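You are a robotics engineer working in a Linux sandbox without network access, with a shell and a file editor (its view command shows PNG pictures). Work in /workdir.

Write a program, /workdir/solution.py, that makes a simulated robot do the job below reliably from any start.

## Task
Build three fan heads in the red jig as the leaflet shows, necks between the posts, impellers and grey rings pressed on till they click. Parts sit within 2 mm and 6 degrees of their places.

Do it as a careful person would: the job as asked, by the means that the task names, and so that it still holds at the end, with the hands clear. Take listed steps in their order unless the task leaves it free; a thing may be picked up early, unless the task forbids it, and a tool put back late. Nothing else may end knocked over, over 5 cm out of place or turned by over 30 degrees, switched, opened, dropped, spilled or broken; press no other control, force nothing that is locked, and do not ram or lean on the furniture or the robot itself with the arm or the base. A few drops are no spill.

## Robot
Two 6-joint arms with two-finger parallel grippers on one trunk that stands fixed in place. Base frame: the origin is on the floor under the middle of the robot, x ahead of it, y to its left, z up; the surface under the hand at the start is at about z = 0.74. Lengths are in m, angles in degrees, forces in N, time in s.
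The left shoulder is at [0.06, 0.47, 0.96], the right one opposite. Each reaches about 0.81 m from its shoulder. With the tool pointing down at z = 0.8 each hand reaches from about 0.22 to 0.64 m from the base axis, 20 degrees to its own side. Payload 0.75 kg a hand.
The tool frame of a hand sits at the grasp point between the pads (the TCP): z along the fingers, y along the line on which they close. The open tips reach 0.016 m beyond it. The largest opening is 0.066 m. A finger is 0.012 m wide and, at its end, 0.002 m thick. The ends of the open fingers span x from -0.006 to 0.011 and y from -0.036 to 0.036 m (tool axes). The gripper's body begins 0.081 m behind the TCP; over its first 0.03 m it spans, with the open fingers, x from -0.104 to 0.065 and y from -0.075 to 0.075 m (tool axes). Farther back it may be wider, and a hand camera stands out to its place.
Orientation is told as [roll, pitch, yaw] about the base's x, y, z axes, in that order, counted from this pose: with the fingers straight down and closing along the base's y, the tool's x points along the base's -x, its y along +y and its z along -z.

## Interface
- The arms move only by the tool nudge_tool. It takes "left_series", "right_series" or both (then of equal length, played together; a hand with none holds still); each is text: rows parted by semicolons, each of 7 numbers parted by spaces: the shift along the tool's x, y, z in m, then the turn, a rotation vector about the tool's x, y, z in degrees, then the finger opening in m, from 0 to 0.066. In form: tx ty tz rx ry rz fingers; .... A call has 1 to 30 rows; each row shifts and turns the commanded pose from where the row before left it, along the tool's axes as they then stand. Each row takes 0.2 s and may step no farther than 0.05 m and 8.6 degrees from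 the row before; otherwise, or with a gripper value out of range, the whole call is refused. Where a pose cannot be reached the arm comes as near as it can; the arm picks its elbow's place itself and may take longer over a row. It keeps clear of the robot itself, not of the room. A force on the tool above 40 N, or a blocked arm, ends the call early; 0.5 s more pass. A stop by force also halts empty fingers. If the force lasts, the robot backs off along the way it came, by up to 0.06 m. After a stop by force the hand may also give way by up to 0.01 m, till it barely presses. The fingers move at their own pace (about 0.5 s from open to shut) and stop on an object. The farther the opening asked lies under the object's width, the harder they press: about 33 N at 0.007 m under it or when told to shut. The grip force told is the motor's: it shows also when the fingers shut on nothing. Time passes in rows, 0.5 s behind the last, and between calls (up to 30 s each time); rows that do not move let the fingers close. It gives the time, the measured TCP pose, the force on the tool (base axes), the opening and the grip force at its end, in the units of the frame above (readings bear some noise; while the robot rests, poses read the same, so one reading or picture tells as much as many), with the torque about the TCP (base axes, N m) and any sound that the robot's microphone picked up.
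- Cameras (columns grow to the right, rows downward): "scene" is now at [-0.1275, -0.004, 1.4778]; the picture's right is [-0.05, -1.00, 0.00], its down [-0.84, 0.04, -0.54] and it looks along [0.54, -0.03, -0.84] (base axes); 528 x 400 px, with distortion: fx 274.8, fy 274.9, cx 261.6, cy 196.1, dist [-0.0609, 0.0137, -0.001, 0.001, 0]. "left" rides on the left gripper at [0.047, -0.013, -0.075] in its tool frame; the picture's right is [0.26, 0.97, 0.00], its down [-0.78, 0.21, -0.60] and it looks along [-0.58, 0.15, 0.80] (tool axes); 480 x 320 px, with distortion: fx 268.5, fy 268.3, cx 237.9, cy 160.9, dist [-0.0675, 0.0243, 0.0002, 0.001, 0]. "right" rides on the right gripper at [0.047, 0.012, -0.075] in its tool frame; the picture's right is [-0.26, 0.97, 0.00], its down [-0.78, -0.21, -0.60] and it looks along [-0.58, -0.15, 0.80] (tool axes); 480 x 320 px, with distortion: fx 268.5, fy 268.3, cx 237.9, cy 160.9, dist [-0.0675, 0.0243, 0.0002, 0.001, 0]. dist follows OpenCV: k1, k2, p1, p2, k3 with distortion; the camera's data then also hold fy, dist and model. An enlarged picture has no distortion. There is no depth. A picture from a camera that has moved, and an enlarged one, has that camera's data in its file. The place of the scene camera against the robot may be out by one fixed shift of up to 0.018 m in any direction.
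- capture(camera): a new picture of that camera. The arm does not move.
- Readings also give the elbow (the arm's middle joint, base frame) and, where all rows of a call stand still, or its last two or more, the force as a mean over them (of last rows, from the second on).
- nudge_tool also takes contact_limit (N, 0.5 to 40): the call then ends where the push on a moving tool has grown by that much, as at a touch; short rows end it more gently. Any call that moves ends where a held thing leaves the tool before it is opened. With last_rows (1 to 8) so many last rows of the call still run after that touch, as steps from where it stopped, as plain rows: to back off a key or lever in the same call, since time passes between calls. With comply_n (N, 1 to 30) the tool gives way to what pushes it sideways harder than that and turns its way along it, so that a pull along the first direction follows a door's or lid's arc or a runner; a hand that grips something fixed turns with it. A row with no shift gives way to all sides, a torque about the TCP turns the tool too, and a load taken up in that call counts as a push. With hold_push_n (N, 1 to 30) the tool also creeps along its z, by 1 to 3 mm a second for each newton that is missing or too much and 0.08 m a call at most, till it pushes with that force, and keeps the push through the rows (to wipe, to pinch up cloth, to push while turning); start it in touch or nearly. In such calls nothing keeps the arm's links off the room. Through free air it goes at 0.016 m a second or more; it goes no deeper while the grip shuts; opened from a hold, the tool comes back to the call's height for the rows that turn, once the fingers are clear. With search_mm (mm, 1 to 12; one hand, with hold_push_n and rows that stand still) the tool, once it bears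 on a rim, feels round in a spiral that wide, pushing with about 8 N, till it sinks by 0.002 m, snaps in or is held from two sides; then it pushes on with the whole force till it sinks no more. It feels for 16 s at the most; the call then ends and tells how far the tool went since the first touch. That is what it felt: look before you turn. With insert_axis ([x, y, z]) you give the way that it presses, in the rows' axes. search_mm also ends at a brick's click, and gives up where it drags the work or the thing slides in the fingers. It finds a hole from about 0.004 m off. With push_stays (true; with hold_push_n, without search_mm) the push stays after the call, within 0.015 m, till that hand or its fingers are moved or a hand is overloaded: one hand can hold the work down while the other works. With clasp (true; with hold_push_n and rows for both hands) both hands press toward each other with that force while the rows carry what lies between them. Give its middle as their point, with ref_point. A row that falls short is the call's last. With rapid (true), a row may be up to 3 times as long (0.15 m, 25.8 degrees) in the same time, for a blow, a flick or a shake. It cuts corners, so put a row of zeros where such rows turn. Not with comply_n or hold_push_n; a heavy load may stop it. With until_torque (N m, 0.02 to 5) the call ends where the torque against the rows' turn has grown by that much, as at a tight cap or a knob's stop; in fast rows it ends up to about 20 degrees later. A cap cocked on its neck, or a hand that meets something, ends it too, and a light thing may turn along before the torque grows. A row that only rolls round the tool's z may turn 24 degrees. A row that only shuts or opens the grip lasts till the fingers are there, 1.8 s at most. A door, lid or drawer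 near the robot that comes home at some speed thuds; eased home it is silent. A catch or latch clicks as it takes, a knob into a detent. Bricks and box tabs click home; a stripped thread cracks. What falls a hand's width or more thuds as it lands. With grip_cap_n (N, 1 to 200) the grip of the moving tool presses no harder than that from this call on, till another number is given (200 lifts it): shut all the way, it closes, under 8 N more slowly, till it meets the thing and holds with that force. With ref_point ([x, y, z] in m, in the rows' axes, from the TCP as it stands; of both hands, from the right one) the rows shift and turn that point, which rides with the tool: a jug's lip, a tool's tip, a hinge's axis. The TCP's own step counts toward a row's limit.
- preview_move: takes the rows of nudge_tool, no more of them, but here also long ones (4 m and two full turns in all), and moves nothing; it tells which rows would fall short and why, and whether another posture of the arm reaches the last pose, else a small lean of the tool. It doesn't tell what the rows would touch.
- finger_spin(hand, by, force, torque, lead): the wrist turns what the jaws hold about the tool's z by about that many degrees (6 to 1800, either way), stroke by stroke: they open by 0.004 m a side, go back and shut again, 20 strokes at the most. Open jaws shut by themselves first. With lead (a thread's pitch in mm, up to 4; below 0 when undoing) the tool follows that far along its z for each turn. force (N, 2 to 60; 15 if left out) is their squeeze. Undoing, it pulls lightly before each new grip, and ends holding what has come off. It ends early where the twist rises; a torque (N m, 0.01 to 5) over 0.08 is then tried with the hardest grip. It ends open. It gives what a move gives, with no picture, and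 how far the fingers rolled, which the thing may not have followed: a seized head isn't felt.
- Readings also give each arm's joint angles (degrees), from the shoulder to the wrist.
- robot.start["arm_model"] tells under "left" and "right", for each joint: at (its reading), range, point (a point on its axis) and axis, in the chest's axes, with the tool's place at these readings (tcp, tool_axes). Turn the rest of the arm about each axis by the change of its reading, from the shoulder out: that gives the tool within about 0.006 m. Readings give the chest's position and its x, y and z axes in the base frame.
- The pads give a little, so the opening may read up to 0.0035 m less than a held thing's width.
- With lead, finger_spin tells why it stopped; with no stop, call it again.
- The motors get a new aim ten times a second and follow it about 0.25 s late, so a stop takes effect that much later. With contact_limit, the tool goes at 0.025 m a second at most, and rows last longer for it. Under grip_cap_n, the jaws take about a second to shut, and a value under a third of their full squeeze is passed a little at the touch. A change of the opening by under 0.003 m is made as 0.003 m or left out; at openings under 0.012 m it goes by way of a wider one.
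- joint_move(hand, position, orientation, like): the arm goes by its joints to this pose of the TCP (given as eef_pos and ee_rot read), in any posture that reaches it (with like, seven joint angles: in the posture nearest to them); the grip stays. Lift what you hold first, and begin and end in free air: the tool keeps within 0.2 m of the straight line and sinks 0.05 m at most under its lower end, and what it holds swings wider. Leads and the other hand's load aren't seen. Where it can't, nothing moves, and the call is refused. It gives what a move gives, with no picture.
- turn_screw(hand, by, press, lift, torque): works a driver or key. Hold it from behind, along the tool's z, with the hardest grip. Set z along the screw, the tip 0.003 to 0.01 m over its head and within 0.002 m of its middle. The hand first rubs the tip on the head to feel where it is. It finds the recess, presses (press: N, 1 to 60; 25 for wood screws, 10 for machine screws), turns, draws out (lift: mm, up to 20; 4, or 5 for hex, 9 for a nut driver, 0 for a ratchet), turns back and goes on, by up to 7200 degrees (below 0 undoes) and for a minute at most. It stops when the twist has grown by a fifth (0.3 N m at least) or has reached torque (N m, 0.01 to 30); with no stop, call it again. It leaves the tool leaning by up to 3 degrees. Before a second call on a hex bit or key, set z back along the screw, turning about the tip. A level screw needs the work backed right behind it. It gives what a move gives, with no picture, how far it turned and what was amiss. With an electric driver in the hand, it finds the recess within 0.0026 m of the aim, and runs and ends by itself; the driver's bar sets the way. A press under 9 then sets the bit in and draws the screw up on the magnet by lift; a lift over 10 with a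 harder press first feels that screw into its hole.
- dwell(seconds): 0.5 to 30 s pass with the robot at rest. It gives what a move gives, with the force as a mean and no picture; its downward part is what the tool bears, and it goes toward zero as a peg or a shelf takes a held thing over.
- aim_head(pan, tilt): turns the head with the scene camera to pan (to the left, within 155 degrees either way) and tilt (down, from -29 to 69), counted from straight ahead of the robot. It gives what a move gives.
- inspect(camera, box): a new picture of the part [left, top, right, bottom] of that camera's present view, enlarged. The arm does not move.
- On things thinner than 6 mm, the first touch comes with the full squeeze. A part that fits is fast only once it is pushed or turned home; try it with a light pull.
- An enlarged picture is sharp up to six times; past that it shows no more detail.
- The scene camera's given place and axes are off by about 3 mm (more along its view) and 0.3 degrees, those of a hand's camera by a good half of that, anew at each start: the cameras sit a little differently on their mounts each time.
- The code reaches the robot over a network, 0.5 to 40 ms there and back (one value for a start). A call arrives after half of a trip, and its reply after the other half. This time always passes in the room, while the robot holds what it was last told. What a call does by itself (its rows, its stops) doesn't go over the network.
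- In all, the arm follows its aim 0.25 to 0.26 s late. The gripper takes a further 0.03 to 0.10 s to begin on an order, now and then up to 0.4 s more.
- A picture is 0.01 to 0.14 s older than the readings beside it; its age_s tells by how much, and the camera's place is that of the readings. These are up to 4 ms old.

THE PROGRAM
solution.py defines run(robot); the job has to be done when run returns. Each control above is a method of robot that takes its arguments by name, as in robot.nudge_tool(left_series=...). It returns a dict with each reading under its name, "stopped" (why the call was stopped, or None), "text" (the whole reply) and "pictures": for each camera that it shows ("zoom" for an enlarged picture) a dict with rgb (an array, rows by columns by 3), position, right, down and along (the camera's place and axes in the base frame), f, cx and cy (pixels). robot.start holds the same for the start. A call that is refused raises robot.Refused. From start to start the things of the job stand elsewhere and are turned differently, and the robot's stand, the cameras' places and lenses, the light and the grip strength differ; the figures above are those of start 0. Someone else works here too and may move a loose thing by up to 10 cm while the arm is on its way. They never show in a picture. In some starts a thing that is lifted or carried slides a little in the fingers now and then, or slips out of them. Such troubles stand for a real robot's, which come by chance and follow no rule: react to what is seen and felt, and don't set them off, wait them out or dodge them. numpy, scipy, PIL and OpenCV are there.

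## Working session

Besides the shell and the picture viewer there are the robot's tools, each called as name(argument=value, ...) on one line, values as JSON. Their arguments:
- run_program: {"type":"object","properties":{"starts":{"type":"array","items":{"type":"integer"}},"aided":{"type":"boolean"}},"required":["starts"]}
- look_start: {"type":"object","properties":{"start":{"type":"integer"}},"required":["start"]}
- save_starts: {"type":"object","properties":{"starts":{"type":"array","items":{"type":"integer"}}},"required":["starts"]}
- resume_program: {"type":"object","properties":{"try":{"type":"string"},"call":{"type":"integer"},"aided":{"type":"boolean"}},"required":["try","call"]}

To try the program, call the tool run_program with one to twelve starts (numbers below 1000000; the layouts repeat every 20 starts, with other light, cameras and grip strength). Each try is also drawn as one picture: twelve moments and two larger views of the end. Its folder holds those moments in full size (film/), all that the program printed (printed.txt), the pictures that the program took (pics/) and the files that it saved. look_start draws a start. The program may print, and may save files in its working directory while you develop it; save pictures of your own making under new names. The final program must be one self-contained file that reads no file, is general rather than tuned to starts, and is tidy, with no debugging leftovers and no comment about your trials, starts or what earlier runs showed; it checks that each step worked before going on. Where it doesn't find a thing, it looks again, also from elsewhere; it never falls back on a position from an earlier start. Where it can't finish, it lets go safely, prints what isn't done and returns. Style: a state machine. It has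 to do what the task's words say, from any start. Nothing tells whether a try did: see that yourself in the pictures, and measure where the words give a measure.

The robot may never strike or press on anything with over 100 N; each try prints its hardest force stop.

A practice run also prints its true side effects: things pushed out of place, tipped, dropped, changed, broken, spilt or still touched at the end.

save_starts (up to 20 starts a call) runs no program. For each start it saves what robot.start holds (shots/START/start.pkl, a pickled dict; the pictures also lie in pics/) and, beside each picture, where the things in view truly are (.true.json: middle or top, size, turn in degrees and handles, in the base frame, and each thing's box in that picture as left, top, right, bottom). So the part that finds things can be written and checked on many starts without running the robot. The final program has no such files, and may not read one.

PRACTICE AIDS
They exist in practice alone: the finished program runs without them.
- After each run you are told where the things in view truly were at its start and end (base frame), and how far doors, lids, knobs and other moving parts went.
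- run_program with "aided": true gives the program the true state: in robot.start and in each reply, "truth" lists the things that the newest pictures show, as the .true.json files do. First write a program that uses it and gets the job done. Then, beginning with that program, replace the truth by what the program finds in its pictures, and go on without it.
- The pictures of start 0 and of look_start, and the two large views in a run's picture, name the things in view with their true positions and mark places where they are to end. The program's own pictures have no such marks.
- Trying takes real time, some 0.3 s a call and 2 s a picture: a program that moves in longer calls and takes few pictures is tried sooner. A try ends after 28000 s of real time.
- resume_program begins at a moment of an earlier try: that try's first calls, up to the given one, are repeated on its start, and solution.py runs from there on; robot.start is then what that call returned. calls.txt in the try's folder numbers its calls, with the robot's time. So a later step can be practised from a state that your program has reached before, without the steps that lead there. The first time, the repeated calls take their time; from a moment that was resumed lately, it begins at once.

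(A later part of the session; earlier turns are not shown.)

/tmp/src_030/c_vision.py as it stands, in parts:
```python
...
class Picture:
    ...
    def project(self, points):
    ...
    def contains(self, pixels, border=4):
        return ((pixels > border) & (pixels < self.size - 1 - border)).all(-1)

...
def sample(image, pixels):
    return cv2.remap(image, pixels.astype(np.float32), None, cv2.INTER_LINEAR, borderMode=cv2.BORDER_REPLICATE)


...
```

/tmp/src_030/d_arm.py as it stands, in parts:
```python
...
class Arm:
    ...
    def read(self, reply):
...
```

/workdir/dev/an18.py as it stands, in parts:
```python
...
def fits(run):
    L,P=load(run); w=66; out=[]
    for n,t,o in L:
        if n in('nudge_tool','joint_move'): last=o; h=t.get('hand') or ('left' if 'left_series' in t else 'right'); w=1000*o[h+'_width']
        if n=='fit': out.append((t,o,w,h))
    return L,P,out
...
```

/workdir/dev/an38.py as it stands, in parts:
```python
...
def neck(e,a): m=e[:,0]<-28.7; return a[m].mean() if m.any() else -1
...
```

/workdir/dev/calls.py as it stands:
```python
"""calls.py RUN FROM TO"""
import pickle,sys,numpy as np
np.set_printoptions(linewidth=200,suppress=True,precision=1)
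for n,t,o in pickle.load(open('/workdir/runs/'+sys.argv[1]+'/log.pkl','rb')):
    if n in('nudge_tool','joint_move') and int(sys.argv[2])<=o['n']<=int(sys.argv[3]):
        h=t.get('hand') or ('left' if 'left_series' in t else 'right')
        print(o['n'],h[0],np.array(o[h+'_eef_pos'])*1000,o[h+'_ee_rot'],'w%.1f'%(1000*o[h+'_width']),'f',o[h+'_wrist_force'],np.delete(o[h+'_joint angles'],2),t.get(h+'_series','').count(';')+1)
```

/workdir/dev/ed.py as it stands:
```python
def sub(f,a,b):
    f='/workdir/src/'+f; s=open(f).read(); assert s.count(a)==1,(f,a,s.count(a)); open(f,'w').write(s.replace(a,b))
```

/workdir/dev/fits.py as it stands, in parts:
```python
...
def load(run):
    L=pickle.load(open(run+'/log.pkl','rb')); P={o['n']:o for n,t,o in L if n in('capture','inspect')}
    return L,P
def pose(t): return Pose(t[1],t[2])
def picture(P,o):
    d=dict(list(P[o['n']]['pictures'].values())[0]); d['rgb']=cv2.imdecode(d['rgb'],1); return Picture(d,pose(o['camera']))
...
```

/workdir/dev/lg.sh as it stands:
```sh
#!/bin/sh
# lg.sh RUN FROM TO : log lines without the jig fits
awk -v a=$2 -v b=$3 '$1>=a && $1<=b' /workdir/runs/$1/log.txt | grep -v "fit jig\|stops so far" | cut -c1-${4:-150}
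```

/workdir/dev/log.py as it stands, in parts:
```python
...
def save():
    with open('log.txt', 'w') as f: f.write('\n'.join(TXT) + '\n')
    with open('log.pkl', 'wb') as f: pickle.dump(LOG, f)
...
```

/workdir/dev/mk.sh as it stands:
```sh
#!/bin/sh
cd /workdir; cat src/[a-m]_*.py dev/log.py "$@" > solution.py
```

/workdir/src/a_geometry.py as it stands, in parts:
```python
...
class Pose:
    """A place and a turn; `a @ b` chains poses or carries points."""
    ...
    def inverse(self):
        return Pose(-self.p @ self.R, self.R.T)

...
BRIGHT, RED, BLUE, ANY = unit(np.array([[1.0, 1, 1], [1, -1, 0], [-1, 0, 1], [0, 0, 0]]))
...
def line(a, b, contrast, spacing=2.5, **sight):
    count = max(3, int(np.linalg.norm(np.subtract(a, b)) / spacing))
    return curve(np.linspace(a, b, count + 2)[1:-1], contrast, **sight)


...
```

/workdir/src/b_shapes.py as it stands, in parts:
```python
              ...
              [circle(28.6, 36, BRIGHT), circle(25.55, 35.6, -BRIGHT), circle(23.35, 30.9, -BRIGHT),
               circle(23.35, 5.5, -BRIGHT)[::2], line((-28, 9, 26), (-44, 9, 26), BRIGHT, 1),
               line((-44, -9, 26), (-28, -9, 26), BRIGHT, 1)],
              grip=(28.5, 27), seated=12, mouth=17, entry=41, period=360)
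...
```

```bash
cd /workdir && cat > dev/an41.py <<'EOF'
"""neck silhouettes of seated barrels, in the jig's axes"""
exec(open('/workdir/dev/fits.py').read().split("if __name__")[0])
rows=[]
for run in sys.argv[1:]:
    try: L,P=load(run)
    except Exception: continue
    F={}
    for n,t,o in L:
        if n=='fit' and t=='barrel' and o['count'] and o['doubt'][0] in (.5,1) and o['match']>.7: F[o['n']]=o
    for n,o in F.items():
        pic=picture(P,o); ps=pose(o['pose'])
        if o['doubt'][0]!=1 or abs(ps.p[2]-12)>2.5 or abs(ps.p[0])>3: continue
        yaw=ps.yaw; seat=np.round(ps.p[1]/95)*95
        ps=Pose((0,seat,12)); eye=ps.inverse()@pic.camera.p
        r=[]
        for side in (1,-1):
            xs=np.linspace(-31,-45,16); ys=np.arange(6.5,12,.05)*side
            pts=np.stack(np.broadcast_arrays(xs[:,None],ys[None],26.),-1); px=pic.project(ps@pts)
            if not pic.contains(px).all(): break
            im=sample(pic.rgb,px)[...,2]; d=-gaussian_filter1d(im,3,axis=1,order=1)
            r.append(ys[d.mean(0).argmax()])
        if len(r)==2: rows.append(np.r_[int(run[-2:]),eye,r,yaw,pose(o['pose']).p[1]-seat])
A=np.array(rows); A=A[np.argsort(A[:,2])]; print(A)
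np.save('/tmp/neck.npy',A)
EOF
OMP_NUM_THREADS=1 python3 dev/an41.py runs/029_* runs/030_* runs/028_* runs/027_*
```

```text
[[ 76.     6.75 -17.01 164.89   9.35  -7.5    0.27   0.47]
 [ 76.    -5.25 -16.42 165.92   8.95  -7.95  -0.71  -0.48]
 [ 66.     3.16 -16.41 162.23   8.7   -7.9    0.9    0.24]
 [ 60.     0.65 -15.5  160.74   9.2   -7.65   0.14   0.13]
 [ 58.    -1.83 -15.41 165.21   8.95  -8.    -0.84  -0.38]
 [ 94.    -0.52 -15.23 165.86   8.7   -8.1   -0.03  -0.27]
 [ 59.    -5.92 -15.08 163.86   9.2   -8.25  -0.68  -0.35]
 [ 71.     6.38 -14.51 166.17   8.9   -7.9   -1.41  -0.54]
 [ 69.    -0.96 -14.44 160.47   8.65  -8.    -1.19  -0.1 ]
 [ 69.     1.46 -14.42 160.49   8.85  -7.95   0.41   0.02]
 [ 65.     2.49 -14.28 159.31   9.35  -7.75   0.12   0.31]
 [ 68.     3.32 -13.97 161.35   9.    -8.45  -1.54  -0.8 ]
 [ 62.     3.59 -13.95 155.28   8.85  -8.05   0.35   0.08]
 [ 64.     5.57 -13.71 162.97   8.9   -8.05   0.15  -0.04]
 [ 61.    -3.55 -13.5  162.71   9.15  -7.55  -0.05  -0.05]
 [ 74.     0.65 -13.48 165.61   8.3   -9.2    0.53  -0.31]
 [ 52.     0.97 -13.38 162.98   9.1   -7.9   -0.3    0.34]
 [ 59.     0.94 -13.08 164.86   9.25  -8.05  -0.44   0.09]
 [ 56.     0.82 -12.8  162.93   8.85  -8.5   -0.93  -0.66]
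 [ 63.     1.68 -12.56 162.25   8.95  -8.25  -0.31  -0.2 ]
 [ 61.    -4.01 -12.51 162.25   8.9   -8.2   -0.22  -0.31]
 [ 67.    -1.55 -11.9  159.78   8.05  -9.05   0.03  -0.28]
 [ 68.     1.25 -11.56 157.33   9.1   -8.4    0.36   0.26]
 [ 59.     1.23 -11.41 160.26   9.1   -8.2   -0.    -0.01]
 [ 60.     4.79 -11.06 164.38   9.2   -7.7    0.15  -0.12]
 [ 56.     2.65 -10.38 160.94   9.    -8.    -0.62   0.33]
 [ 94.    12.66   7.72 160.51   8.3   -8.7   -0.39  -0.74]
 [ 63.    10.6    9.15 163.07   8.45  -8.6   -0.08  -0.36]
 [ 58.     8.73   9.34 158.94   8.5   -9.1    1.92   0.95]
 [ 74.     9.68   9.62 166.52   8.85  -8.25  -0.41  -0.45]
 [ 71.    12.27  10.4  171.22   8.1   -9.     1.26   0.23]
 [ 66.     6.51  10.49 160.62   8.7   -8.65  -0.43  -0.25]
 [ 59.    -1.92  10.6  161.48   9.    -8.3   -0.02   0.04]
 [ 69.     0.64  10.99 161.63   8.2   -8.85   0.36   0.45]
 [ 64.     1.66  11.2  161.03   8.2   -9.05   0.28  -0.1 ]
 [ 62.    10.32  11.3  163.26   8.2   -9.25  -0.49  -0.78]
 [ 64.     9.74  11.86 163.49   9.2   -8.1   -0.15   0.28]
 [ 65.    -1.16  11.94 163.85   8.05  -9.15   0.77   0.01]
 [ 62.     3.26  12.1  157.59   8.8   -8.65   0.1    0.22]
 [ 67.    11.51  12.23 161.9    8.45  -9.2    0.14  -0.23]
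 [ 67.    -1.21  12.45 159.67   8.95  -8.7    0.17   0.42]
 [ 94.     1.67  12.79 162.53   8.1   -9.1    0.07  -0.02]
 [ 52.    11.8   13.05 159.76   8.5   -8.65  -0.25  -0.36]
 [ 66.    13.65  13.09 158.75   8.    -9.25   0.22   0.13]
 [ 58.    -1.6   13.55 159.79   8.7   -9.     0.7    0.25]
 [ 74.     3.43  13.55 168.64   8.35  -8.85   0.01  -0.17]
 [ 63.     4.8   13.95 161.77   9.15  -8.2    0.1    0.75]
 [ 65.     2.18  14.53 160.8    8.7   -8.55   0.2    0.27]
 [ 71.     7.31  14.66 170.12   8.9   -8.55   0.78   0.6 ]
 [ 52.     1.94  14.88 161.14   7.9   -8.95   0.05   0.07]
 [ 56.     1.21  15.34 175.06   8.45  -9.1    0.59   0.01]
 [ 68.     4.27  15.52 157.86   8.05  -9.     0.05   0.02]
 [ 76.     4.26  15.63 165.09   8.55  -9.     0.15  -0.01]
 [ 60.     0.93  15.76 158.59   8.35  -9.35  -0.45  -0.74]
 [ 59.    -3.    16.39 162.37   9.    -8.25   0.31   0.54]
 [ 61.     2.95  17.31 158.27   9.1   -8.8    0.31   0.28]
 [ 59.    -4.74  24.9  162.37   7.8   -9.15   0.7    1.23]]
```

```bash
cd /workdir && python3 - <<'EOF'
exec(open('/workdir/dev/ed.py').read())
sub('b_shapes.py','''line((-28, 9, 26), (-44, 9, 26), BRIGHT, 1),
               line((-44, -9, 26), (-28, -9, 26), BRIGHT, 1)],''','''line((-28, 8.75, 26), (-44, 8.75, 26), BRIGHT, 1),
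               line((-44, -8.75, 26), (-28, -8.75, 26), BRIGHT, 1)],''')
EOF
(OMP_NUM_THREADS=1 python3 dev/an38.py runs/030_start64 runs/030_start65 runs/030_start66 > /tmp/o1.txt &
OMP_NUM_THREADS=1 python3 dev/an38.py runs/030_start67 runs/030_start68 runs/030_start69 > /tmp/o2.txt; wait); wc -l /tmp/o1.txt /tmp/o2.txt; tail -n 4 /tmp/o1.txt /tmp/o2.txt; awk '$10<0.6' /tmp/o1.txt /tmp/o2.txt | head -30
```

```text
  38 /tmp/o1.txt
  27 /tmp/o2.txt
  65 total
==> /tmp/o1.txt <==
ap 17 neck lost [6 0]
gr 15 neck lost [9 2]
wa 98 neck lost [36 21]
ve 9 neck lost [6 0]

==> /tmp/o2.txt <==
ap 16 neck lost [7 2]
gr 15 neck lost [8 2]
wa 85 neck lost [37  8]
ve 9 neck lost [3 1]
030_start64 478 gr 0.81 neck 0.50 -> 0.81 neck 0.54 [ 0.1  0.   0.   0.  -0.1  0.5]
030_start64 486 wa 0.79 neck 0.50 -> 0.79 neck 0.50 [ 0.1 -0.   0.  -0.1 -0.3  0.5]
030_start64 488 wa 0.74 neck 0.54 -> 0.66 neck 0.50 [ 0.1 -0.   0.2 -0.3 -0.2  1.5]
030_start65 475 wa 0.75 neck 0.31 -> 0.79 neck 0.52 [-0.1  0.  -0.   0.1  0.2  5.9]
030_start65 479 wa 0.91 neck 1.00 -> 0.84 neck 0.50 [ 0.   0.  -0.  -0.  -0.  -0.4]
030_start65 481 wa 0.91 neck 1.00 -> 0.84 neck 0.50 [ 0.2  0.1 -0.1  0.1 -0.4 -0.6]
030_start65 483 wa 0.91 neck 1.00 -> 0.86 neck 0.50 [-0.1 -0.   0.  -0.1  0.2 -0.3]
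030_start65 519 wa 0.72 neck 0.26 -> 0.75 neck 0.52 [-0.3 -0.   0.   0.1  0.5  3.6]
030_start65 521 wa 0.64 neck 0.16 -> 0.67 neck 0.45 [-0.2 -0.1  0.  -0.   0.2  5.3]
030_start65 523 wa 0.65 neck 0.12 -> 0.69 neck 0.52 [-0.1 -0.   0.   0.2 -0.   4.2]
030_start65 525 wa 0.61 neck 0.12 -> 0.68 neck 0.50 [-0.1 -0.   0.   0.3 -0.1  4.7]
030_start65 527 wa 0.75 neck 0.16 -> 0.82 neck 0.50 [-0.3 -0.1  0.1  0.2  0.4  4. ]
030_start65 534 wa 0.84 neck 0.16 -> 0.87 neck 0.56 [-0.2 -0.   0.1  0.   0.3  4.9]
030_start65 539 wa 0.85 neck 0.19 -> 0.88 neck 0.50 [-0.2 -0.   0.1  0.1  0.4  4.8]
030_start65 541 wa 0.82 neck 0.12 -> 0.86 neck 0.56 [ 0.  -0.   0.   0.3 -0.   6. ]
030_start65 545 wa 0.73 neck 0.06 -> 0.88 neck 0.50 [-1.2  0.1  0.9  1.   1.8  8.8]
030_start65 549 wa 0.80 neck 0.47 -> 0.80 neck 0.47 [ 0.   0.  -0.  -0.  -0.1 -0.5]
030_start65 551 wa 0.80 neck 0.50 -> 0.79 neck 0.41 [ 0.1  0.  -0.1 -0.3 -0.2 -0.7]
030_start65 624 wa 0.78 neck 0.50 -> 0.78 neck 0.54 [ 0.1  0.1  0.   0.1 -0.2 -0.5]
030_start65 653 wa 0.91 neck 0.79 -> 0.89 neck 0.59 [-0.1  0.  -0.   0.1  0.2 -0.2]
030_start66 473 gr 0.75 neck 0.46 -> 0.75 neck 0.50 [ 0.1 -0.   0.  -0.1 -0.1  0.5]
030_start66 478 wa 0.78 neck 0.46 -> 0.80 neck 0.50 [-0.7  0.5 -0.2  1.2  1.4 -1.1]
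030_start66 517 wa 0.92 neck 0.79 -> 0.89 neck 0.55 [-0.   0.   0.   0.1  0.  -0.3]
ap 17 neck lost [6 0]
gr 15 neck lost [9 2]
wa 98 neck lost [36 21]
ve 9 neck lost [6 0]
030_start68 463 ap 0.80 neck 0.53 -> 0.80 neck 0.55 [ 0.   0.  -0.   0.  -0.1  0.5]
030_start68 465 gr 0.78 neck 0.54 -> 0.78 neck 0.54 [ 0.1  0.   0.   0.  -0.1  0.5]
030_start68 470 wa 0.79 neck 0.54 -> 0.79 neck 0.50 [ 0.1 -0.   0.  -0.1 -0.3  0.4]
```

```bash
cd /workdir && sh dev/lg.sh 030_start64 715 775 | cut -c1-200 | head -60
```

```text
 716   984 APPROACH right grey ring [-209.6    2.8   -9.7] seat 2 t30 h68/56 c5
 719   996       fit grey ring 0.64/206 [ 0.9  2.  -0.2  0.  -0.   4.5]
 719   996 GRASP
 721   997       fit grey ring 0.87/206 [-0.3  0.3 -0.6  0.   0.   0.1]
 737  1009 ### SETBACK the fingers do not get round it
 737  1009 GAUGE
 739  1012       fit grey ring 0.74/197 [ 0.3 -0.2  0.   0.6 -0.5  0.3]
 741  1014       fit grey ring 0.73/206 [ 0.4 -0.2  0.6  0.7 -0.3  0.9]
 743  1016       fit grey ring 0.67/199 [ 0.3 -0.2  0.3 -0.2  0.8  0.5]
 743  1016       fit grey ring 0.67/199 [-0.  -0.   0.  -0.   0.3  0.3]
 743  1016       fit grey ring 0.68/199 [ 0.2 -0.2  0.4 -0.3  1.2  0.5]
 743  1016       fit grey ring 0.62/201 [ 0.8  2.7  0.5 21.8 -3.3 -0.6]
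 743  1016       fit grey ring 0.75/197 [-0.   0.1 -0.6  0.1 -0.3  0.1]
 743  1016       fit grey ring 0.73/206 [ 0.   0.1  0.1  0.5 -0.2  0.2]
 743  1016       fit grey ring 0.68/199 [-0.1  0.1 -0.3 -0.8  1.1  0.1]
 743  1016       fit grey ring 0.76/196 [-0.1  0.1 -0.3  0.5  0.1  0. ]
 743  1016       fit grey ring 0.74/206 [-0.   0.   0.1  0.4  0.   0. ]
 743  1016       fit grey ring 0.67/198 [-0.1  0.1 -0.2 -0.1  0.8  0. ]
 743  1016       fit grey ring 0.75/196 [-0.  -0.  -0.1  0.1 -0.   0. ]
 743  1016       fit grey ring 0.74/206 [-0. -0. -0.  0.  0.  0.]
 743  1016       fit grey ring 0.67/199 [-0.   0.1 -0.1 -0.   0.1  0. ]
 743  1016     triangulate 3 [-208.6    4.8  -10. ] tilt 1 proof 0.71
 743  1016    POSE gauge grey ring [-208.6    4.8  -10. ] tilt 0 yaw -44 True None False
 743  1016 SEARCH
 743  1016 APPROACH right grey ring [-208.6    4.8  -10. ] seat 2 t30 h68/56 c5
 745  1022       fit grey ring 0.69/206 [-0.3  0.2 -0.2  0.  -0.1  2.2]
 745  1022 GRASP
 747  1023       fit grey ring 0.87/206 [-0.2 -0.1 -0.3  0.1  0.1  0. ]
 751  1026 LIFT w 54.4 e [-0.6 -2.1 -0.4 -0.3 -0.1  0.9]
 753  1028       fit grey ring 0.22/188 [ 0.3  0.3  0.2  0.3  0.5 -0.1]
 753  1028       fit grey ring 0.90/189 [ 0.   1.5  0.5  0.3 -0.3  0.6]
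 753  1028     watch True slide [0.4 1.8 0.7 0.6 0.2 0.5]
 753  1028 TRANSPORT
 754  1032 ALIGN
 755  1032       fit grey ring 0.84/189 [ 0.  -0.   0.2 -0.1  0.1  0. ]
 755  1032     watch True slide [ 0.  -0.   0.2 -0.1  0.1  0. ] at [-1.1  1.9 20.7 -0.5  0.2  0.1] f [-1.2 -1.   3.1]
 762  1036       fit grey ring 0.88/189 [ 0.  -0.  -0.  -0.1 -0.1  0.1]
 762  1036     watch True slide [ 0.  -0.  -0.  -0.1 -0.1  0.1] at [-0.7 -0.3  5.5 -0.8  0.6  1.6] f [ 5.8  5.5 -0.7]
 763  1037 LOWER [-0.5  0.  -3.1  0.4 -0.4 -1.9]
 764  1038     push 2 f [3.2 2.6 8.8]
 765  1038       fit grey ring 0.86/189 [ 0.  -0.   0.   0.1 -0.  -0. ]
 765  1038     watch True slide [ 0.  -0.   0.   0.1 -0.  -0. ] at [ 0.8 -0.3  1.   0.2  0.2  1. ] f [3.2 2.6 8.8]
 765  1038 PRESS
 766  1039     push 9 f [ 5.6  4.2 12.3]
 767  1040   !! nudge_tool None ['heard: snap']
 767  1040     push 12 f [ 2.6  1.  15.7]
 768  1041     push 1 f [ 0.9 -1.8  3.9]
 768  1041 RELEASE
 771  1045 VERIFY
 772  1045       fit grey ring 0.85/206 [-0.  -0.1  0.1 -0.1 -0.1  0.1]
 772  1045    SEATED grey ring 2 True [ 0.9 -0.8  0. ]
 772  1045 FINISH
```

```bash
cd /workdir && cat dev/an36.py; python3 dev/calls.py 030_start64 719 752 | cut -c1-220
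```

```text
"""an36.py RUN n kind tilt heading count: errors of the fingertips in the steps after the grasp picture n, and the commands"""
exec(open('/workdir/dev/fits.py').read().split("if __name__")[0])
np.set_printoptions(linewidth=200, suppress=True, precision=2)
L,P=load('runs/'+sys.argv[1]); n=int(sys.argv[2]); kind=[K for K in LEAFLET_ORDER if sys.argv[3] in K.name][0]
o=[o for a,t,o in L if a=='fit' and t==kind.name and o['n']==n][-1]; name=list(P[n]['pictures'])[0]
class R: start=L[0][2]
arm=Arm(R,name); cmd=None; Q={}
for a,k,r in L[1:]:
    if a=='joint_move' and k['hand']==name: cmd=Pose(1000*np.array(k['position']),Rotation.from_euler('xyz',k['orientation'],degrees=True).as_matrix()@FINGERS_DOWN)
    if a=='nudge_tool' and name+'_series' in k:
        for row in k[name+'_series'].split(';'):
            v=np.array(row.split(),float); cmd=cmd@Pose(1000*v[:3],rotation(*v[3:6]))
        try: arm.read(r)
        except Stopped: pass
        Q[r['n']]=arm.joints.copy(),arm.backward(cmd),arm.force
tool=pose(o['others'][-1][1]); q=Q[max(k for k in Q if k<n)][0]; arm.base=tool@arm.forward(q).inverse()
goal=holding(kind,pose(o['pose']),int(sys.argv[5]),int(sys.argv[4]))@FINGERTIPS
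print('part',pose(o['pose']).p,'goal q',arm.joints_for(goal@FINGERTIPS.inverse()))
for k in range(n-1,n+int(sys.argv[6])):
    if k in Q:
        q,c,f=Q[k]; print(k,(arm.tool_at(q)@FINGERTIPS).step_to(goal).round(1),'q',q.round(1),'q-cmd',q-c)
720 r [333.6 -12.  775.5] [0.0, 29.8, -111.7] w66.0 f [-4.3, -5.6, 4.0] [ 57.   36.8  99.3  21.3  15.6 149.6] 2
722 r [333.7 -11.9 774.4] [-0.4, 29.9, -112.3] w66.0 f [1.2, 0.6, 3.8] [ 57.   36.9  99.3  21.8  15.4 149.6] 1
723 r [332.1 -12.8 773.2] [0.2, 29.5, -111.3] w66.0 f [1.2, -0.2, 0.0] [ 57.2  36.9  99.4  20.8  15.5 149.8] 1
724 r [332.2 -12.6 773.2] [-0.1, 29.8, -112.1] w66.0 f [2.7, 2.9, -1.0] [ 57.2  36.9  99.5  21.2  15.2 150.1] 1
725 r [331.1 -12.2 772.8] [-0.1, 29.8, -112.0] w66.0 f [3.7, 3.1, -1.5] [ 57.3  36.9  99.6  21.1  15.  150.3] 1
726 r [331.3 -12.2 761.7] [-0.4, 29.4, -112.6] w66.0 f [-5.1, -6.1, 4.7] [ 57.4  38.6  99.1  21.9  14.3 149.9] 1
727 r [330.8 -12.3 758. ] [0.1, 29.2, -112.2] w66.0 f [-1.6, -2.5, 2.5] [ 57.6  39.   99.1  20.7  13.9 150.8] 1
728 r [330.3 -13.1 757.3] [0.1, 28.9, -112.4] w66.0 f [1.5, -0.8, -2.0] [ 57.6  39.   99.1  19.8  14.2 151.9] 1
729 r [331.  -13.1 757.3] [0.3, 28.9, -112.4] w66.0 f [-0.4, -2.3, -1.1] [ 57.6  39.   99.1  19.1  14.1 152.6] 1
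730 r [330.6 -13.  757.3] [0.0, 28.8, -112.8] w66.0 f [-0.9, -2.4, -0.3] [ 57.6  39.   99.   19.1  14.2 152.9] 1
731 r [330.5 -12.7 757.4] [-0.1, 28.9, -113.0] w66.0 f [-1.1, -1.3, 1.7] [ 57.7  39.   99.   19.   14.1 153.2] 1
732 r [330.4 -12.6 757.7] [0.0, 28.9, -112.8] w66.0 f [3.3, 1.7, -0.1] [ 57.7  39.   99.   19.4  14.1 152.7] 1
733 r [330.3 -12.4 757.8] [0.0, 29.0, -112.7] w66.0 f [0.0, 1.2, 0.7] [ 57.7  39.   99.   19.6  14.1 152.4] 1
734 r [331.1 -11.5 758.5] [0.0, 29.4, -112.8] w66.0 f [2.3, 4.1, -0.7] [ 57.7  39.   99.   20.   13.7 152.2] 1
735 r [328.9 -12.5 757. ] [-0.1, 29.2, -112.4] w66.0 f [1.7, 5.0, -2.0] [ 57.7  39.   99.4  21.6  13.7 150.2] 1
736 r [327.9 -12.9 756.7] [-0.3, 28.9, -112.3] w66.0 f [-2.8, -2.6, -1.0] [ 57.7  39.   99.4  21.8  14.1 150. ] 1
737 r [328.3 -14.6 776.2] [-0.1, 28.9, -112.5] w66.0 f [7.0, 6.5, -6.6] [ 57.7  36.2  99.9  17.8  16.  154.2] 2
738 r [362.8  -3.  835.7] [0.2, 36.0, -102.8] w66.0 f [0.1, 1.3, 3.9] [ 51.9  32.4  95.4  38.5  23.5 122.9] 11
740 r [318.2  23.7 835. ] [0.1, 35.8, -97.8] w66.0 f [0.9, 1.1, 4.2] [ 57.3  32.6  95.1  37.8  23.6 123.9] 7
742 r [318.5 -31.6 837.7] [0.4, 35.8, -100.3] w66.0 f [0.1, 1.3, 3.4] [ 53.9  25.4 107.9  47.9  19.6 112.4] 7
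744 r [333.8 -14.7 805.5] [-0.2, 29.9, -112.4] w66.0 f [0.7, 0.8, 2.3] [ 56.9  32.5  99.9  17.1  18.9 154.5] 12
746 r [331.8 -12.  775.3] [0.2, 30.4, -111.6] w66.0 f [0.7, 1.0, 4.5] [ 57.3  36.6 100.   22.2  14.4 148.8] 2
748 r [330.8 -13.  772.2] [0.0, 30.1, -111.8] w66.0 f [-0.3, -2.8, 3.8] [ 57.3  36.9 100.   22.3  14.5 148.8] 1
749 r [330.1 -13.5 760.5] [-0.1, 29.7, -112.4] w66.0 f [-3.8, -6.6, 4.4] [ 57.5  38.5  99.8  22.5  13.4 149.2] 1
750 r [330.  -12.7 758.6] [-0.3, 29.7, -112.6] w66.0 f [-4.7, -4.8, 3.4] [ 57.5  38.8  99.7  23.2  13.2 148.8] 1
751 r [330.9 -10.9 759.5] [-0.4, 30.1, -112.9] w54.4 f [-1.6, -1.3, 3.3] [ 57.5  38.9  99.4  23.3  13.1 149. ] 3
752 r [330.2 -11.8 782.9] [-0.6, 29.8, -113.3] w54.2 f [5.4, 7.7, -5.1] [ 57.6  35.5  99.8  18.9  16.  153.8] 2
```

```bash
cd /workdir && python3 dev/an36.py 030_start64 721 ring 30 68 18; python3 dev/an36.py 030_start64 747 ring 30 68 6; grep -c "do not get round" runs/02[789]*/printed.txt runs/030*/printed.txt
```

```text
part [-209.08    5.12  -10.51] goal q [ 57.34  38.66  99.71  24.14  13.49 147.07]
720 [ -3.2  -0.8 -16.5  -0.    0.2  -0.1] q [ 57.1  36.7  99.3  21.   15.7 149.9] q-cmd [-0.47  0.4   0.37 -0.61  0.85  0.5 ]
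722 [ -3.2  -0.9 -15.4  -0.2  -0.1   0.3] q [ 57.   36.9  99.3  21.8  15.5 149.6] q-cmd [-0.57  0.43 -0.13  0.65  0.31 -0.76]
723 [ -1.6   0.1 -14.1   0.3   0.2  -0.4] q [ 57.2  36.9  99.5  20.6  15.6 150. ] q-cmd [-0.4   1.06 -0.13 -1.11  0.46  1.03]
724 [ -1.8  -0.2 -14.1  -0.    0.1   0.2] q [ 57.2  36.8  99.7  21.1  15.1 150.3] q-cmd [-0.5   1.09  0.02  0.16  0.11 -0.52]
725 [ -0.7  -0.6 -13.7  -0.    0.1   0.1] q [ 57.4  36.9  99.7  21.1  15.  150.3] q-cmd [-0.42  1.13 -0.06  0.07  0.08 -0.07]
726 [-0.9 -0.5 -2.6  0.2 -0.3  0.6] q [ 57.4  38.5  99.2  21.9  14.3 149.9] q-cmd [-0.54  0.47  0.51  0.56  0.52 -0.57]
727 [-0.5 -0.4  1.1  0.6  0.   0.4] q [ 57.6  38.9  99.2  20.7  13.9 150.9] q-cmd [-0.36  0.7  -0.37 -1.27  0.43  1.49]
728 [ 0.   0.5  1.9  0.9 -0.1  0.6] q [ 57.6  38.9  99.2  19.7  14.1 152.1] q-cmd [-0.07  1.22  0.06 -1.29  0.32  1.25]
729 [-0.7  0.5  1.9  0.9  0.1  0.7] q [ 57.6  39.   99.1  18.9  14.1 152.9] q-cmd [-0.16  1.24  0.26 -1.23  0.39  0.92]
730 [-0.3  0.4  1.9  0.9 -0.2  1. ] q [ 57.6  39.   99.1  19.   14.2 153.2] q-cmd [-0.39  1.22  0.16 -0.47  0.53  0.06]
731 [-0.2  0.1  1.8  0.8 -0.3  1.1] q [ 57.7  39.   99.1  19.2  14.1 153.2] q-cmd [-0.27  1.21  0.16 -0.44  0.49  0.72]
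732 [-0.1 -0.   1.5  0.8 -0.2  1. ] q [ 57.7  38.9  99.1  19.1  14.2 153.1] q-cmd [-0.15  1.18  0.12 -0.73  0.53  0.9 ]
733 [ 0.  -0.2  1.4  0.7 -0.2  0.9] q [ 57.7  38.9  99.1  19.5  14.1 152.7] q-cmd [-0.14  1.2   0.02 -0.32  0.56  0.37]
734 [-0.8 -1.2  0.6  0.4 -0.   1. ] q [ 57.7  38.9  99.1  20.1  13.7 152.1] q-cmd [-0.06  1.19  0.   -0.02  0.19  0.21]
735 [ 1.5 -0.2  2.2  0.5 -0.2  0.5] q [ 57.7  38.9  99.5  21.2  13.7 150.7] q-cmd [ 0.04  1.21  0.03  0.54  0.02 -0.57]
736 [ 2.6  0.2  2.5  0.7 -0.4  0.3] q [ 57.7  38.9  99.4  21.4  14.1 150.4] q-cmd [ 0.29  1.2   0.71 -0.17  0.43  0.36]
737 [  2.2   2.  -17.    0.8  -0.3   0.6] q [ 57.7  36.1 100.   17.7  16.1 154.4] q-cmd [-0.11  1.76  0.27 -0.57 -0.18  0.47]
738 [-31.3 -11.1 -77.8  -5.9   2.2  -8.9] q [ 51.9  32.3  95.6  38.5  23.4 123. ] q-cmd [ 0.39  0.21  0.49  0.07 -0.1  -0.1 ]
part [-209.12    4.95  -10.44] goal q [ 57.32  38.62  99.83  24.56  13.37 146.65]
746 [ -1.5  -1.1 -16.3  -0.4   0.5  -0.1] q [ 57.3  36.5 100.1  22.1  14.5 148.9] q-cmd [-0.3   0.15  0.77  0.5  -0.22 -0.55]
748 [ -0.4  -0.  -13.1  -0.2   0.2  -0. ] q [ 57.3  36.8 100.2  22.3  14.4 148.8] q-cmd [-0.18  0.32  0.75  0.22 -0.25 -0.7 ]
749 [ 0.2  0.5 -1.4  0.1  0.   0.5] q [ 57.5  38.3 100.   22.6  13.4 149.2] q-cmd [-0.24  0.25  1.26  0.   -0.07 -0.28]
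750 [ 0.3 -0.3  0.5  0.1 -0.1  0.6] q [ 57.5  38.7  99.7  23.1  13.3 148.8] q-cmd [-0.13  0.32  1.05  0.47  0.26 -0.42]
751 [-0.6 -2.2 -0.4 -0.3 -0.1  0.9] q [ 57.5  38.8  99.5  23.6  13.1 148.7] q-cmd [-0.11  0.39  0.84  0.92  0.01 -0.57]
752 [  0.2  -1.1 -23.8  -0.1  -0.3   1.2] q [ 57.5  35.5  99.8  18.8  16.1 153.9] q-cmd [ 0.04  1.91  0.3  -0.18  0.04  0.35]
runs/027_start56/printed.txt:0
runs/027_start58/printed.txt:0
runs/027_start71/printed.txt:0
runs/027_start74/printed.txt:0
runs/028_start52/printed.txt:0
runs/028_start59/printed.txt:0
runs/028_start60/printed.txt:27
runs/028_start76/printed.txt:0
runs/028_start94/printed.txt:0
runs/029_start59/printed.txt:4
runs/029_start60/printed.txt:0
runs/029_start61/printed.txt:0
runs/029_start62/printed.txt:0
runs/029_start63/printed.txt:0
runs/030_start64/printed.txt:1
runs/030_start65/printed.txt:0
runs/030_start66/printed.txt:0
runs/030_start67/printed.txt:0
runs/030_start68/printed.txt:0
runs/030_start69/printed.txt:0
```

```bash
cd /workdir && cp -r src /tmp/src_031 && sh dev/mk.sh dev/x5.py && python3 -c "import ast;ast.parse(open('solution.py').read())"
```

```text
(no output)
```

run_program(starts=[70,72,73,75,77,78])

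```text
start 70: the program ran to its end; ended at 1080 s after 755 calls; force stops 0; side effects: none; picture: runs/031_start70/film.png
truly, at the start (base frame, m): rear grille middle [0.57, 0.21, 0.752], turned -84.0 degrees; small motor middle [0.472, -0.244, 0.758], turned 33.0 degrees; head barrel middle [0.482, 0.218, 0.762], turned -101.0 degrees; circuit board carrier middle [0.627, -0.247, 0.752], turned 166.0 degrees; rear grille middle [0.58, 0.303, 0.752], turned -62.0 degrees; small motor middle [0.469, -0.334, 0.758], turned 42.0 degrees; head barrel middle [0.489, 0.307, 0.762], turned -96.0 degrees; circuit board carrier middle [0.625, -0.337, 0.752], turned -15.0 degrees; rear grille middle [0.585, 0.391, 0.752], turned 107.0 degrees; small motor middle [0.467, -0.426, 0.758], turned -66.0 degrees; head barrel middle [0.494, 0.395, 0.762], turned -90.0 degrees; circuit board carrier middle [0.62, -0.425, 0.752], turned -68.0 degrees; black impeller middle [0.54, -0.248, 0.752], turned 93.0 degrees; grey front ring middle [0.657, 0.208, 0.75], turned -124.0 degrees; black impeller middle [0.542, -0.337, 0.752], turned 162.0 degrees; grey front ring middle [0.662, 0.294, 0.75], turned -100.0 degrees
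truly, at the end (base frame, m): head barrel middle [0.532, 0.084, 0.78], turned -90.0 degrees; circuit board carrier middle [0.543, 0.084, 0.801], turned -153.0 degrees; head barrel middle [0.533, -0.01, 0.78], turned -90.0 degrees; circuit board carrier middle [0.544, -0.011, 0.801], turned 10.0 degrees; rear grille middle [0.543, -0.105, 0.758], turned 6.0 degrees; small motor middle [0.543, -0.105, 0.767], turned -50.0 degrees; head barrel middle [0.532, -0.105, 0.78], turned -91.0 degrees; circuit board carrier middle [0.543, -0.105, 0.801], turned -29.0 degrees; grey front ring middle [0.543, 0.084, 0.804], turned -145.0 degrees; grey front ring middle [0.544, -0.01, 0.804], turned -124.0 degrees; grey front ring middle [0.543, -0.105, 0.804], turned 97.0 degrees; motor tray middle [0.549, -0.336, 0.745], turned -91.0 degrees; cable box middle [0.398, 0.772, 0.75], turned -82.0 degrees; housing tray middle [0.569, 0.301, 0.745], turned -94.0 degrees
All three fan heads are built.
real 1157 cpu 151 calls 755

start 72: the program ran to its end; ended at 989 s after 717 calls; force stops 0; side effects: none; picture: runs/031_start72/film.png
truly, at the start (base frame, m): rear grille middle [0.573, 0.27, 0.752], turned -77.0 degrees; small motor middle [0.399, -0.282, 0.758], turned 41.0 degrees; head barrel middle [0.484, 0.268, 0.762], turned -93.0 degrees; circuit board carrier middle [0.553, -0.262, 0.752], turned 175.0 degrees; rear grille middle [0.57, 0.365, 0.752], turned -54.0 degrees; small motor middle [0.41, -0.371, 0.758], turned 50.0 degrees; head barrel middle [0.48, 0.357, 0.762], turned -88.0 degrees; circuit board carrier middle [0.564, -0.351, 0.752], turned -6.0 degrees; rear grille middle [0.564, 0.452, 0.752], turned 114.0 degrees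; small motor middle [0.422, -0.462, 0.758], turned -57.0 degrees; head barrel middle [0.473, 0.445, 0.762], turned -82.0 degrees; circuit board carrier middle [0.573, -0.439, 0.752], turned -60.0 degrees; black impeller middle [0.467, -0.276, 0.752], turned 102.0 degrees; grey front ring middle [0.659, 0.28, 0.75], turned -117.0 degrees; black impeller middle [0.482, -0.363, 0.752], turned 170.0 degrees; grey front ring middle [0.653, 0.366, 0.75], turned -92.0 degrees
truly, at the end (base frame, m): head barrel middle [0.533, 0.084, 0.78], turned -91.0 degrees; circuit board carrier middle [0.544, 0.084, 0.801], turned -135.0 degrees; head barrel middle [0.532, -0.01, 0.78], turned -90.0 degrees; circuit board carrier middle [0.543, -0.011, 0.801], turned 16.0 degrees; rear grille middle [0.543, -0.105, 0.758], turned 0.0 degrees; small motor middle [0.544, -0.105, 0.767], turned -44.0 degrees; head barrel middle [0.533, -0.105, 0.78], turned -91.0 degrees; circuit board carrier middle [0.544, -0.106, 0.801], turned -15.0 degrees; grey front ring middle [0.544, 0.084, 0.804], turned -133.0 degrees; grey front ring middle [0.543, -0.01, 0.804], turned -129.0 degrees; grey front ring middle [0.544, -0.105, 0.804], turned 121.0 degrees; motor tray middle [0.489, -0.361, 0.745], turned -82.0 degrees; housing tray middle [0.56, 0.361, 0.745], turned -87.0 degrees; cable box middle [0.398, 0.772, 0.75], turned -82.0 degrees
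All three fan heads are built.
real 1083 cpu 145 calls 717

start 73: the program ran to its end; ended at 994 s after 750 calls; force stops 0; side effects: none; picture: runs/031_start73/film.png
truly, at the start (base frame, m): rear grille middle [0.58, 0.264, 0.752], turned -57.0 degrees; small motor middle [0.389, -0.237, 0.758], turned 36.0 degrees; head barrel middle [0.498, 0.232, 0.762], turned -74.0 degrees; circuit board carrier middle [0.544, -0.23, 0.752], turned 170.0 degrees; rear grille middle [0.546, 0.352, 0.752], turned -35.0 degrees; small motor middle [0.392, -0.327, 0.758], turned 45.0 degrees; head barrel middle [0.464, 0.314, 0.762], turned -69.0 degrees; circuit board carrier middle [0.548, -0.32, 0.752], turned -11.0 degrees; rear grille middle [0.511, 0.432, 0.752], turned 134.0 degrees; small motor middle [0.397, -0.419, 0.758], turned -62.0 degrees; head barrel middle [0.428, 0.395, 0.762], turned -63.0 degrees; circuit board carrier middle [0.549, -0.408, 0.752], turned -64.0 degrees; black impeller middle [0.457, -0.237, 0.752], turned 97.0 degrees; grey front ring middle [0.659, 0.302, 0.75], turned -97.0 degrees; black impeller middle [0.466, -0.325, 0.752], turned 166.0 degrees; grey front ring middle [0.624, 0.381, 0.75], turned -73.0 degrees
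truly, at the end (base frame, m): head barrel middle [0.533, 0.085, 0.78], turned -90.0 degrees; circuit board carrier middle [0.544, 0.085, 0.801], turned -147.0 degrees; head barrel middle [0.532, -0.01, 0.78], turned -90.0 degrees; circuit board carrier middle [0.543, -0.01, 0.801], turned 11.0 degrees; rear grille middle [0.543, -0.105, 0.758], turned 28.0 degrees; small motor middle [0.543, -0.105, 0.767], turned -51.0 degrees; head barrel middle [0.533, -0.105, 0.78], turned -90.0 degrees; circuit board carrier middle [0.543, -0.105, 0.801], turned -45.0 degrees; grey front ring middle [0.544, 0.085, 0.804], turned -114.0 degrees; grey front ring middle [0.543, -0.01, 0.804], turned -109.0 degrees; grey front ring middle [0.544, -0.105, 0.804], turned 116.0 degrees; motor tray middle [0.473, -0.324, 0.745], turned -87.0 degrees; housing tray middle [0.538, 0.345, 0.745], turned -67.0 degrees; cable box middle [0.398, 0.772, 0.75], turned -82.0 degrees
impeller, head 3: [401] it does not look home
All three fan heads are built.
real 1110 cpu 154 calls 750

start 75: the program ran to its end; ended at 1034 s after 747 calls; force stops 0; side effects: none; picture: runs/031_start75/film.png
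truly, at the start (base frame, m): rear grille middle [0.473, 0.231, 0.752], turned -85.0 degrees; small motor middle [0.467, -0.296, 0.758], turned 50.0 degrees; head barrel middle [0.385, 0.241, 0.762], turned -102.0 degrees; circuit board carrier middle [0.616, -0.253, 0.752], turned -177.0 degrees; rear grille middle [0.484, 0.325, 0.752], turned -62.0 degrees; small motor middle [0.49, -0.382, 0.758], turned 59.0 degrees; head barrel middle [0.393, 0.33, 0.762], turned -96.0 degrees; circuit board carrier middle [0.64, -0.339, 0.752], turned 2.0 degrees; rear grille middle [0.49, 0.412, 0.752], turned 106.0 degrees; small motor middle [0.516, -0.471, 0.758], turned -49.0 degrees; head barrel middle [0.399, 0.418, 0.762], turned -90.0 degrees; circuit board carrier middle [0.662, -0.425, 0.752], turned -51.0 degrees; black impeller middle [0.533, -0.279, 0.752], turned 111.0 degrees; grey front ring middle [0.56, 0.228, 0.75], turned -125.0 degrees; black impeller middle [0.561, -0.364, 0.752], turned 179.0 degrees; grey front ring middle [0.566, 0.314, 0.75], turned -100.0 degrees
truly, at the end (base frame, m): head barrel middle [0.532, 0.085, 0.78], turned -90.0 degrees; circuit board carrier middle [0.544, 0.085, 0.801], turned -115.0 degrees; rear grille middle [0.543, -0.011, 0.758], turned -91.0 degrees; head barrel middle [0.532, -0.011, 0.78], turned -91.0 degrees; circuit board carrier middle [0.542, -0.011, 0.801], turned 32.0 degrees; rear grille middle [0.543, -0.105, 0.758], turned 29.0 degrees; small motor middle [0.542, -0.104, 0.767], turned -26.0 degrees; head barrel middle [0.531, -0.105, 0.78], turned -89.0 degrees; circuit board carrier middle [0.542, -0.105, 0.801], turned -20.0 degrees; grey front ring middle [0.543, 0.085, 0.804], turned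 -141.0 degrees; grey front ring middle [0.543, -0.011, 0.804], turned -126.0 degrees; grey front ring middle [0.542, -0.104, 0.804], turned 95.0 degrees; housing tray middle [0.474, 0.323, 0.745], turned -95.0 degrees; motor tray middle [0.568, -0.36, 0.745], turned -74.0 degrees; cable box middle [0.397, 0.773, 0.75], turned -82.0 degrees
impeller, head 3: [390] it does not look home
barrel, head 2: [459] it has slid in the fingers
All three fan heads are built.
real 1134 cpu 166 calls 747

start 77: the program ran to its end; ended at 1480 s after 1111 calls; force stops 0; side effects: none; picture: runs/031_start77/film.png
truly, at the start (base frame, m): rear grille middle [0.449, 0.207, 0.752], turned -84.0 degrees; small motor middle [0.423, -0.321, 0.758], turned 25.0 degrees; head barrel middle [0.361, 0.216, 0.762], turned -101.0 degrees; circuit board carrier middle [0.576, -0.344, 0.752], turned 159.0 degrees; rear grille middle [0.458, 0.301, 0.752], turned -61.0 degrees; small motor middle [0.408, -0.409, 0.758], turned 34.0 degrees; head barrel middle [0.367, 0.305, 0.762], turned -95.0 degrees; circuit board carrier middle [0.562, -0.432, 0.752], turned -22.0 degrees; rear grille middle [0.463, 0.389, 0.752], turned 107.0 degrees; small motor middle [0.395, -0.5, 0.758], turned -73.0 degrees; head barrel middle [0.372, 0.393, 0.762], turned -89.0 degrees; circuit board carrier middle [0.547, -0.519, 0.752], turned -76.0 degrees; black impeller middle [0.49, -0.333, 0.752], turned 86.0 degrees; grey front ring middle [0.536, 0.206, 0.75], turned -124.0 degrees; black impeller middle [0.481, -0.422, 0.752], turned 154.0 degrees; grey front ring middle [0.541, 0.292, 0.75], turned -99.0 degrees
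truly, at the end (base frame, m): rear grille middle [0.493, 0.035, 0.758], turned -71.0 degrees; head barrel middle [0.483, 0.036, 0.78], turned 91.0 degrees; circuit board carrier middle [0.492, 0.036, 0.798], turned -180.0 degrees; rear grille middle [0.493, -0.06, 0.758], turned -87.0 degrees; head barrel middle [0.483, -0.06, 0.78], turned -90.0 degrees; circuit board carrier middle [0.494, -0.06, 0.801], turned 10.0 degrees; rear grille middle [0.494, -0.155, 0.758], turned 111.0 degrees; head barrel middle [0.484, -0.155, 0.78], turned -90.0 degrees; circuit board carrier middle [0.494, -0.154, 0.801], turned -32.0 degrees; grey front ring middle [0.491, 0.038, 0.804], turned -134.0 degrees; grey front ring middle [0.494, -0.06, 0.804], turned -133.0 degrees; grey front ring middle [0.494, -0.155, 0.804], turned 101.0 degrees; motor tray middle [0.488, -0.422, 0.745], turned -98.0 degrees; housing tray middle [0.448, 0.299, 0.745], turned -94.0 degrees; cable box middle [0.348, 0.722, 0.75], turned -82.0 degrees; spare cell box middle [0.439, 0.718, 0.752], turned -96.0 degrees
barrel, head 1: [393] a move was cut short: stopped in row 8 (left hand): the held thing left the tool; the commanded pose is now the measured one
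circuit board carrier, head 1: [585] it does not look home
grey ring, head 1: [691] it does not look home
grey ring, head 1: [744] it does not look home
grey ring, head 1: [794] it does not look home
grey ring, head 1: [802] it is not where it should be
grey ring, head 1: [857] it does not look home
grey ring, head 1: [903] it does not look home
grey ring, head 1: [953] it does not look home
grey ring, head 1: [992] it does not look home
grey ring, head 1: [1016] it does not look home
Not done: grey ring of head 1
real 1762 cpu 249 calls 1111

start 78: the program ran to its end; ended at 1172 s after 843 calls; force stops 0; side effects: none; picture: runs/031_start78/film.png
truly, at the start (base frame, m): rear grille middle [0.539, 0.24, 0.752], turned -88.0 degrees; small motor middle [0.527, -0.252, 0.758], turned 28.0 degrees; head barrel middle [0.451, 0.255, 0.762], turned -105.0 degrees; circuit board carrier middle [0.682, -0.266, 0.752], turned 162.0 degrees; rear grille middle [0.555, 0.333, 0.752], turned -66.0 degrees; small motor middle [0.518, -0.341, 0.758], turned 38.0 degrees; head barrel middle [0.465, 0.344, 0.762], turned -100.0 degrees; circuit board carrier middle [0.673, -0.356, 0.752], turned -19.0 degrees; rear grille middle [0.566, 0.42, 0.752], turned 103.0 degrees; small motor middle [0.51, -0.433, 0.758], turned -70.0 degrees; head barrel middle [0.476, 0.431, 0.762], turned -94.0 degrees; circuit board carrier middle [0.662, -0.443, 0.752], turned -72.0 degrees; black impeller middle [0.595, -0.261, 0.752], turned 89.0 degrees; grey front ring middle [0.625, 0.232, 0.75], turned -128.0 degrees; black impeller middle [0.591, -0.35, 0.752], turned 158.0 degrees; grey front ring middle [0.637, 0.318, 0.75], turned -104.0 degrees
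truly, at the end (base frame, m): head barrel middle [0.532, 0.085, 0.78], turned -92.0 degrees; circuit board carrier middle [0.543, 0.084, 0.801], turned -158.0 degrees; head barrel middle [0.533, -0.01, 0.78], turned -90.0 degrees; circuit board carrier middle [0.543, -0.01, 0.801], turned 18.0 degrees; head barrel middle [0.533, -0.105, 0.78], turned -89.0 degrees; circuit board carrier middle [0.544, -0.105, 0.801], turned -37.0 degrees; grey front ring middle [0.543, 0.084, 0.804], turned -146.0 degrees; grey front ring middle [0.544, -0.01, 0.804], turned -136.0 degrees; grey front ring middle [0.544, -0.105, 0.804], turned 99.0 degrees; housing tray middle [0.545, 0.332, 0.745], turned -98.0 degrees; cable box middle [0.397, 0.773, 0.75], turned -82.0 degrees; motor tray middle [0.598, -0.349, 0.745], turned -95.0 degrees
impeller, head 3: [423] it does not look home
grey ring, head 2: [731] a move was cut short: stopped in row 1 (left hand): the held thing left the tool; the commanded pose is now the measured one
All three fan heads are built.
real 1228 cpu 162 calls 843
```

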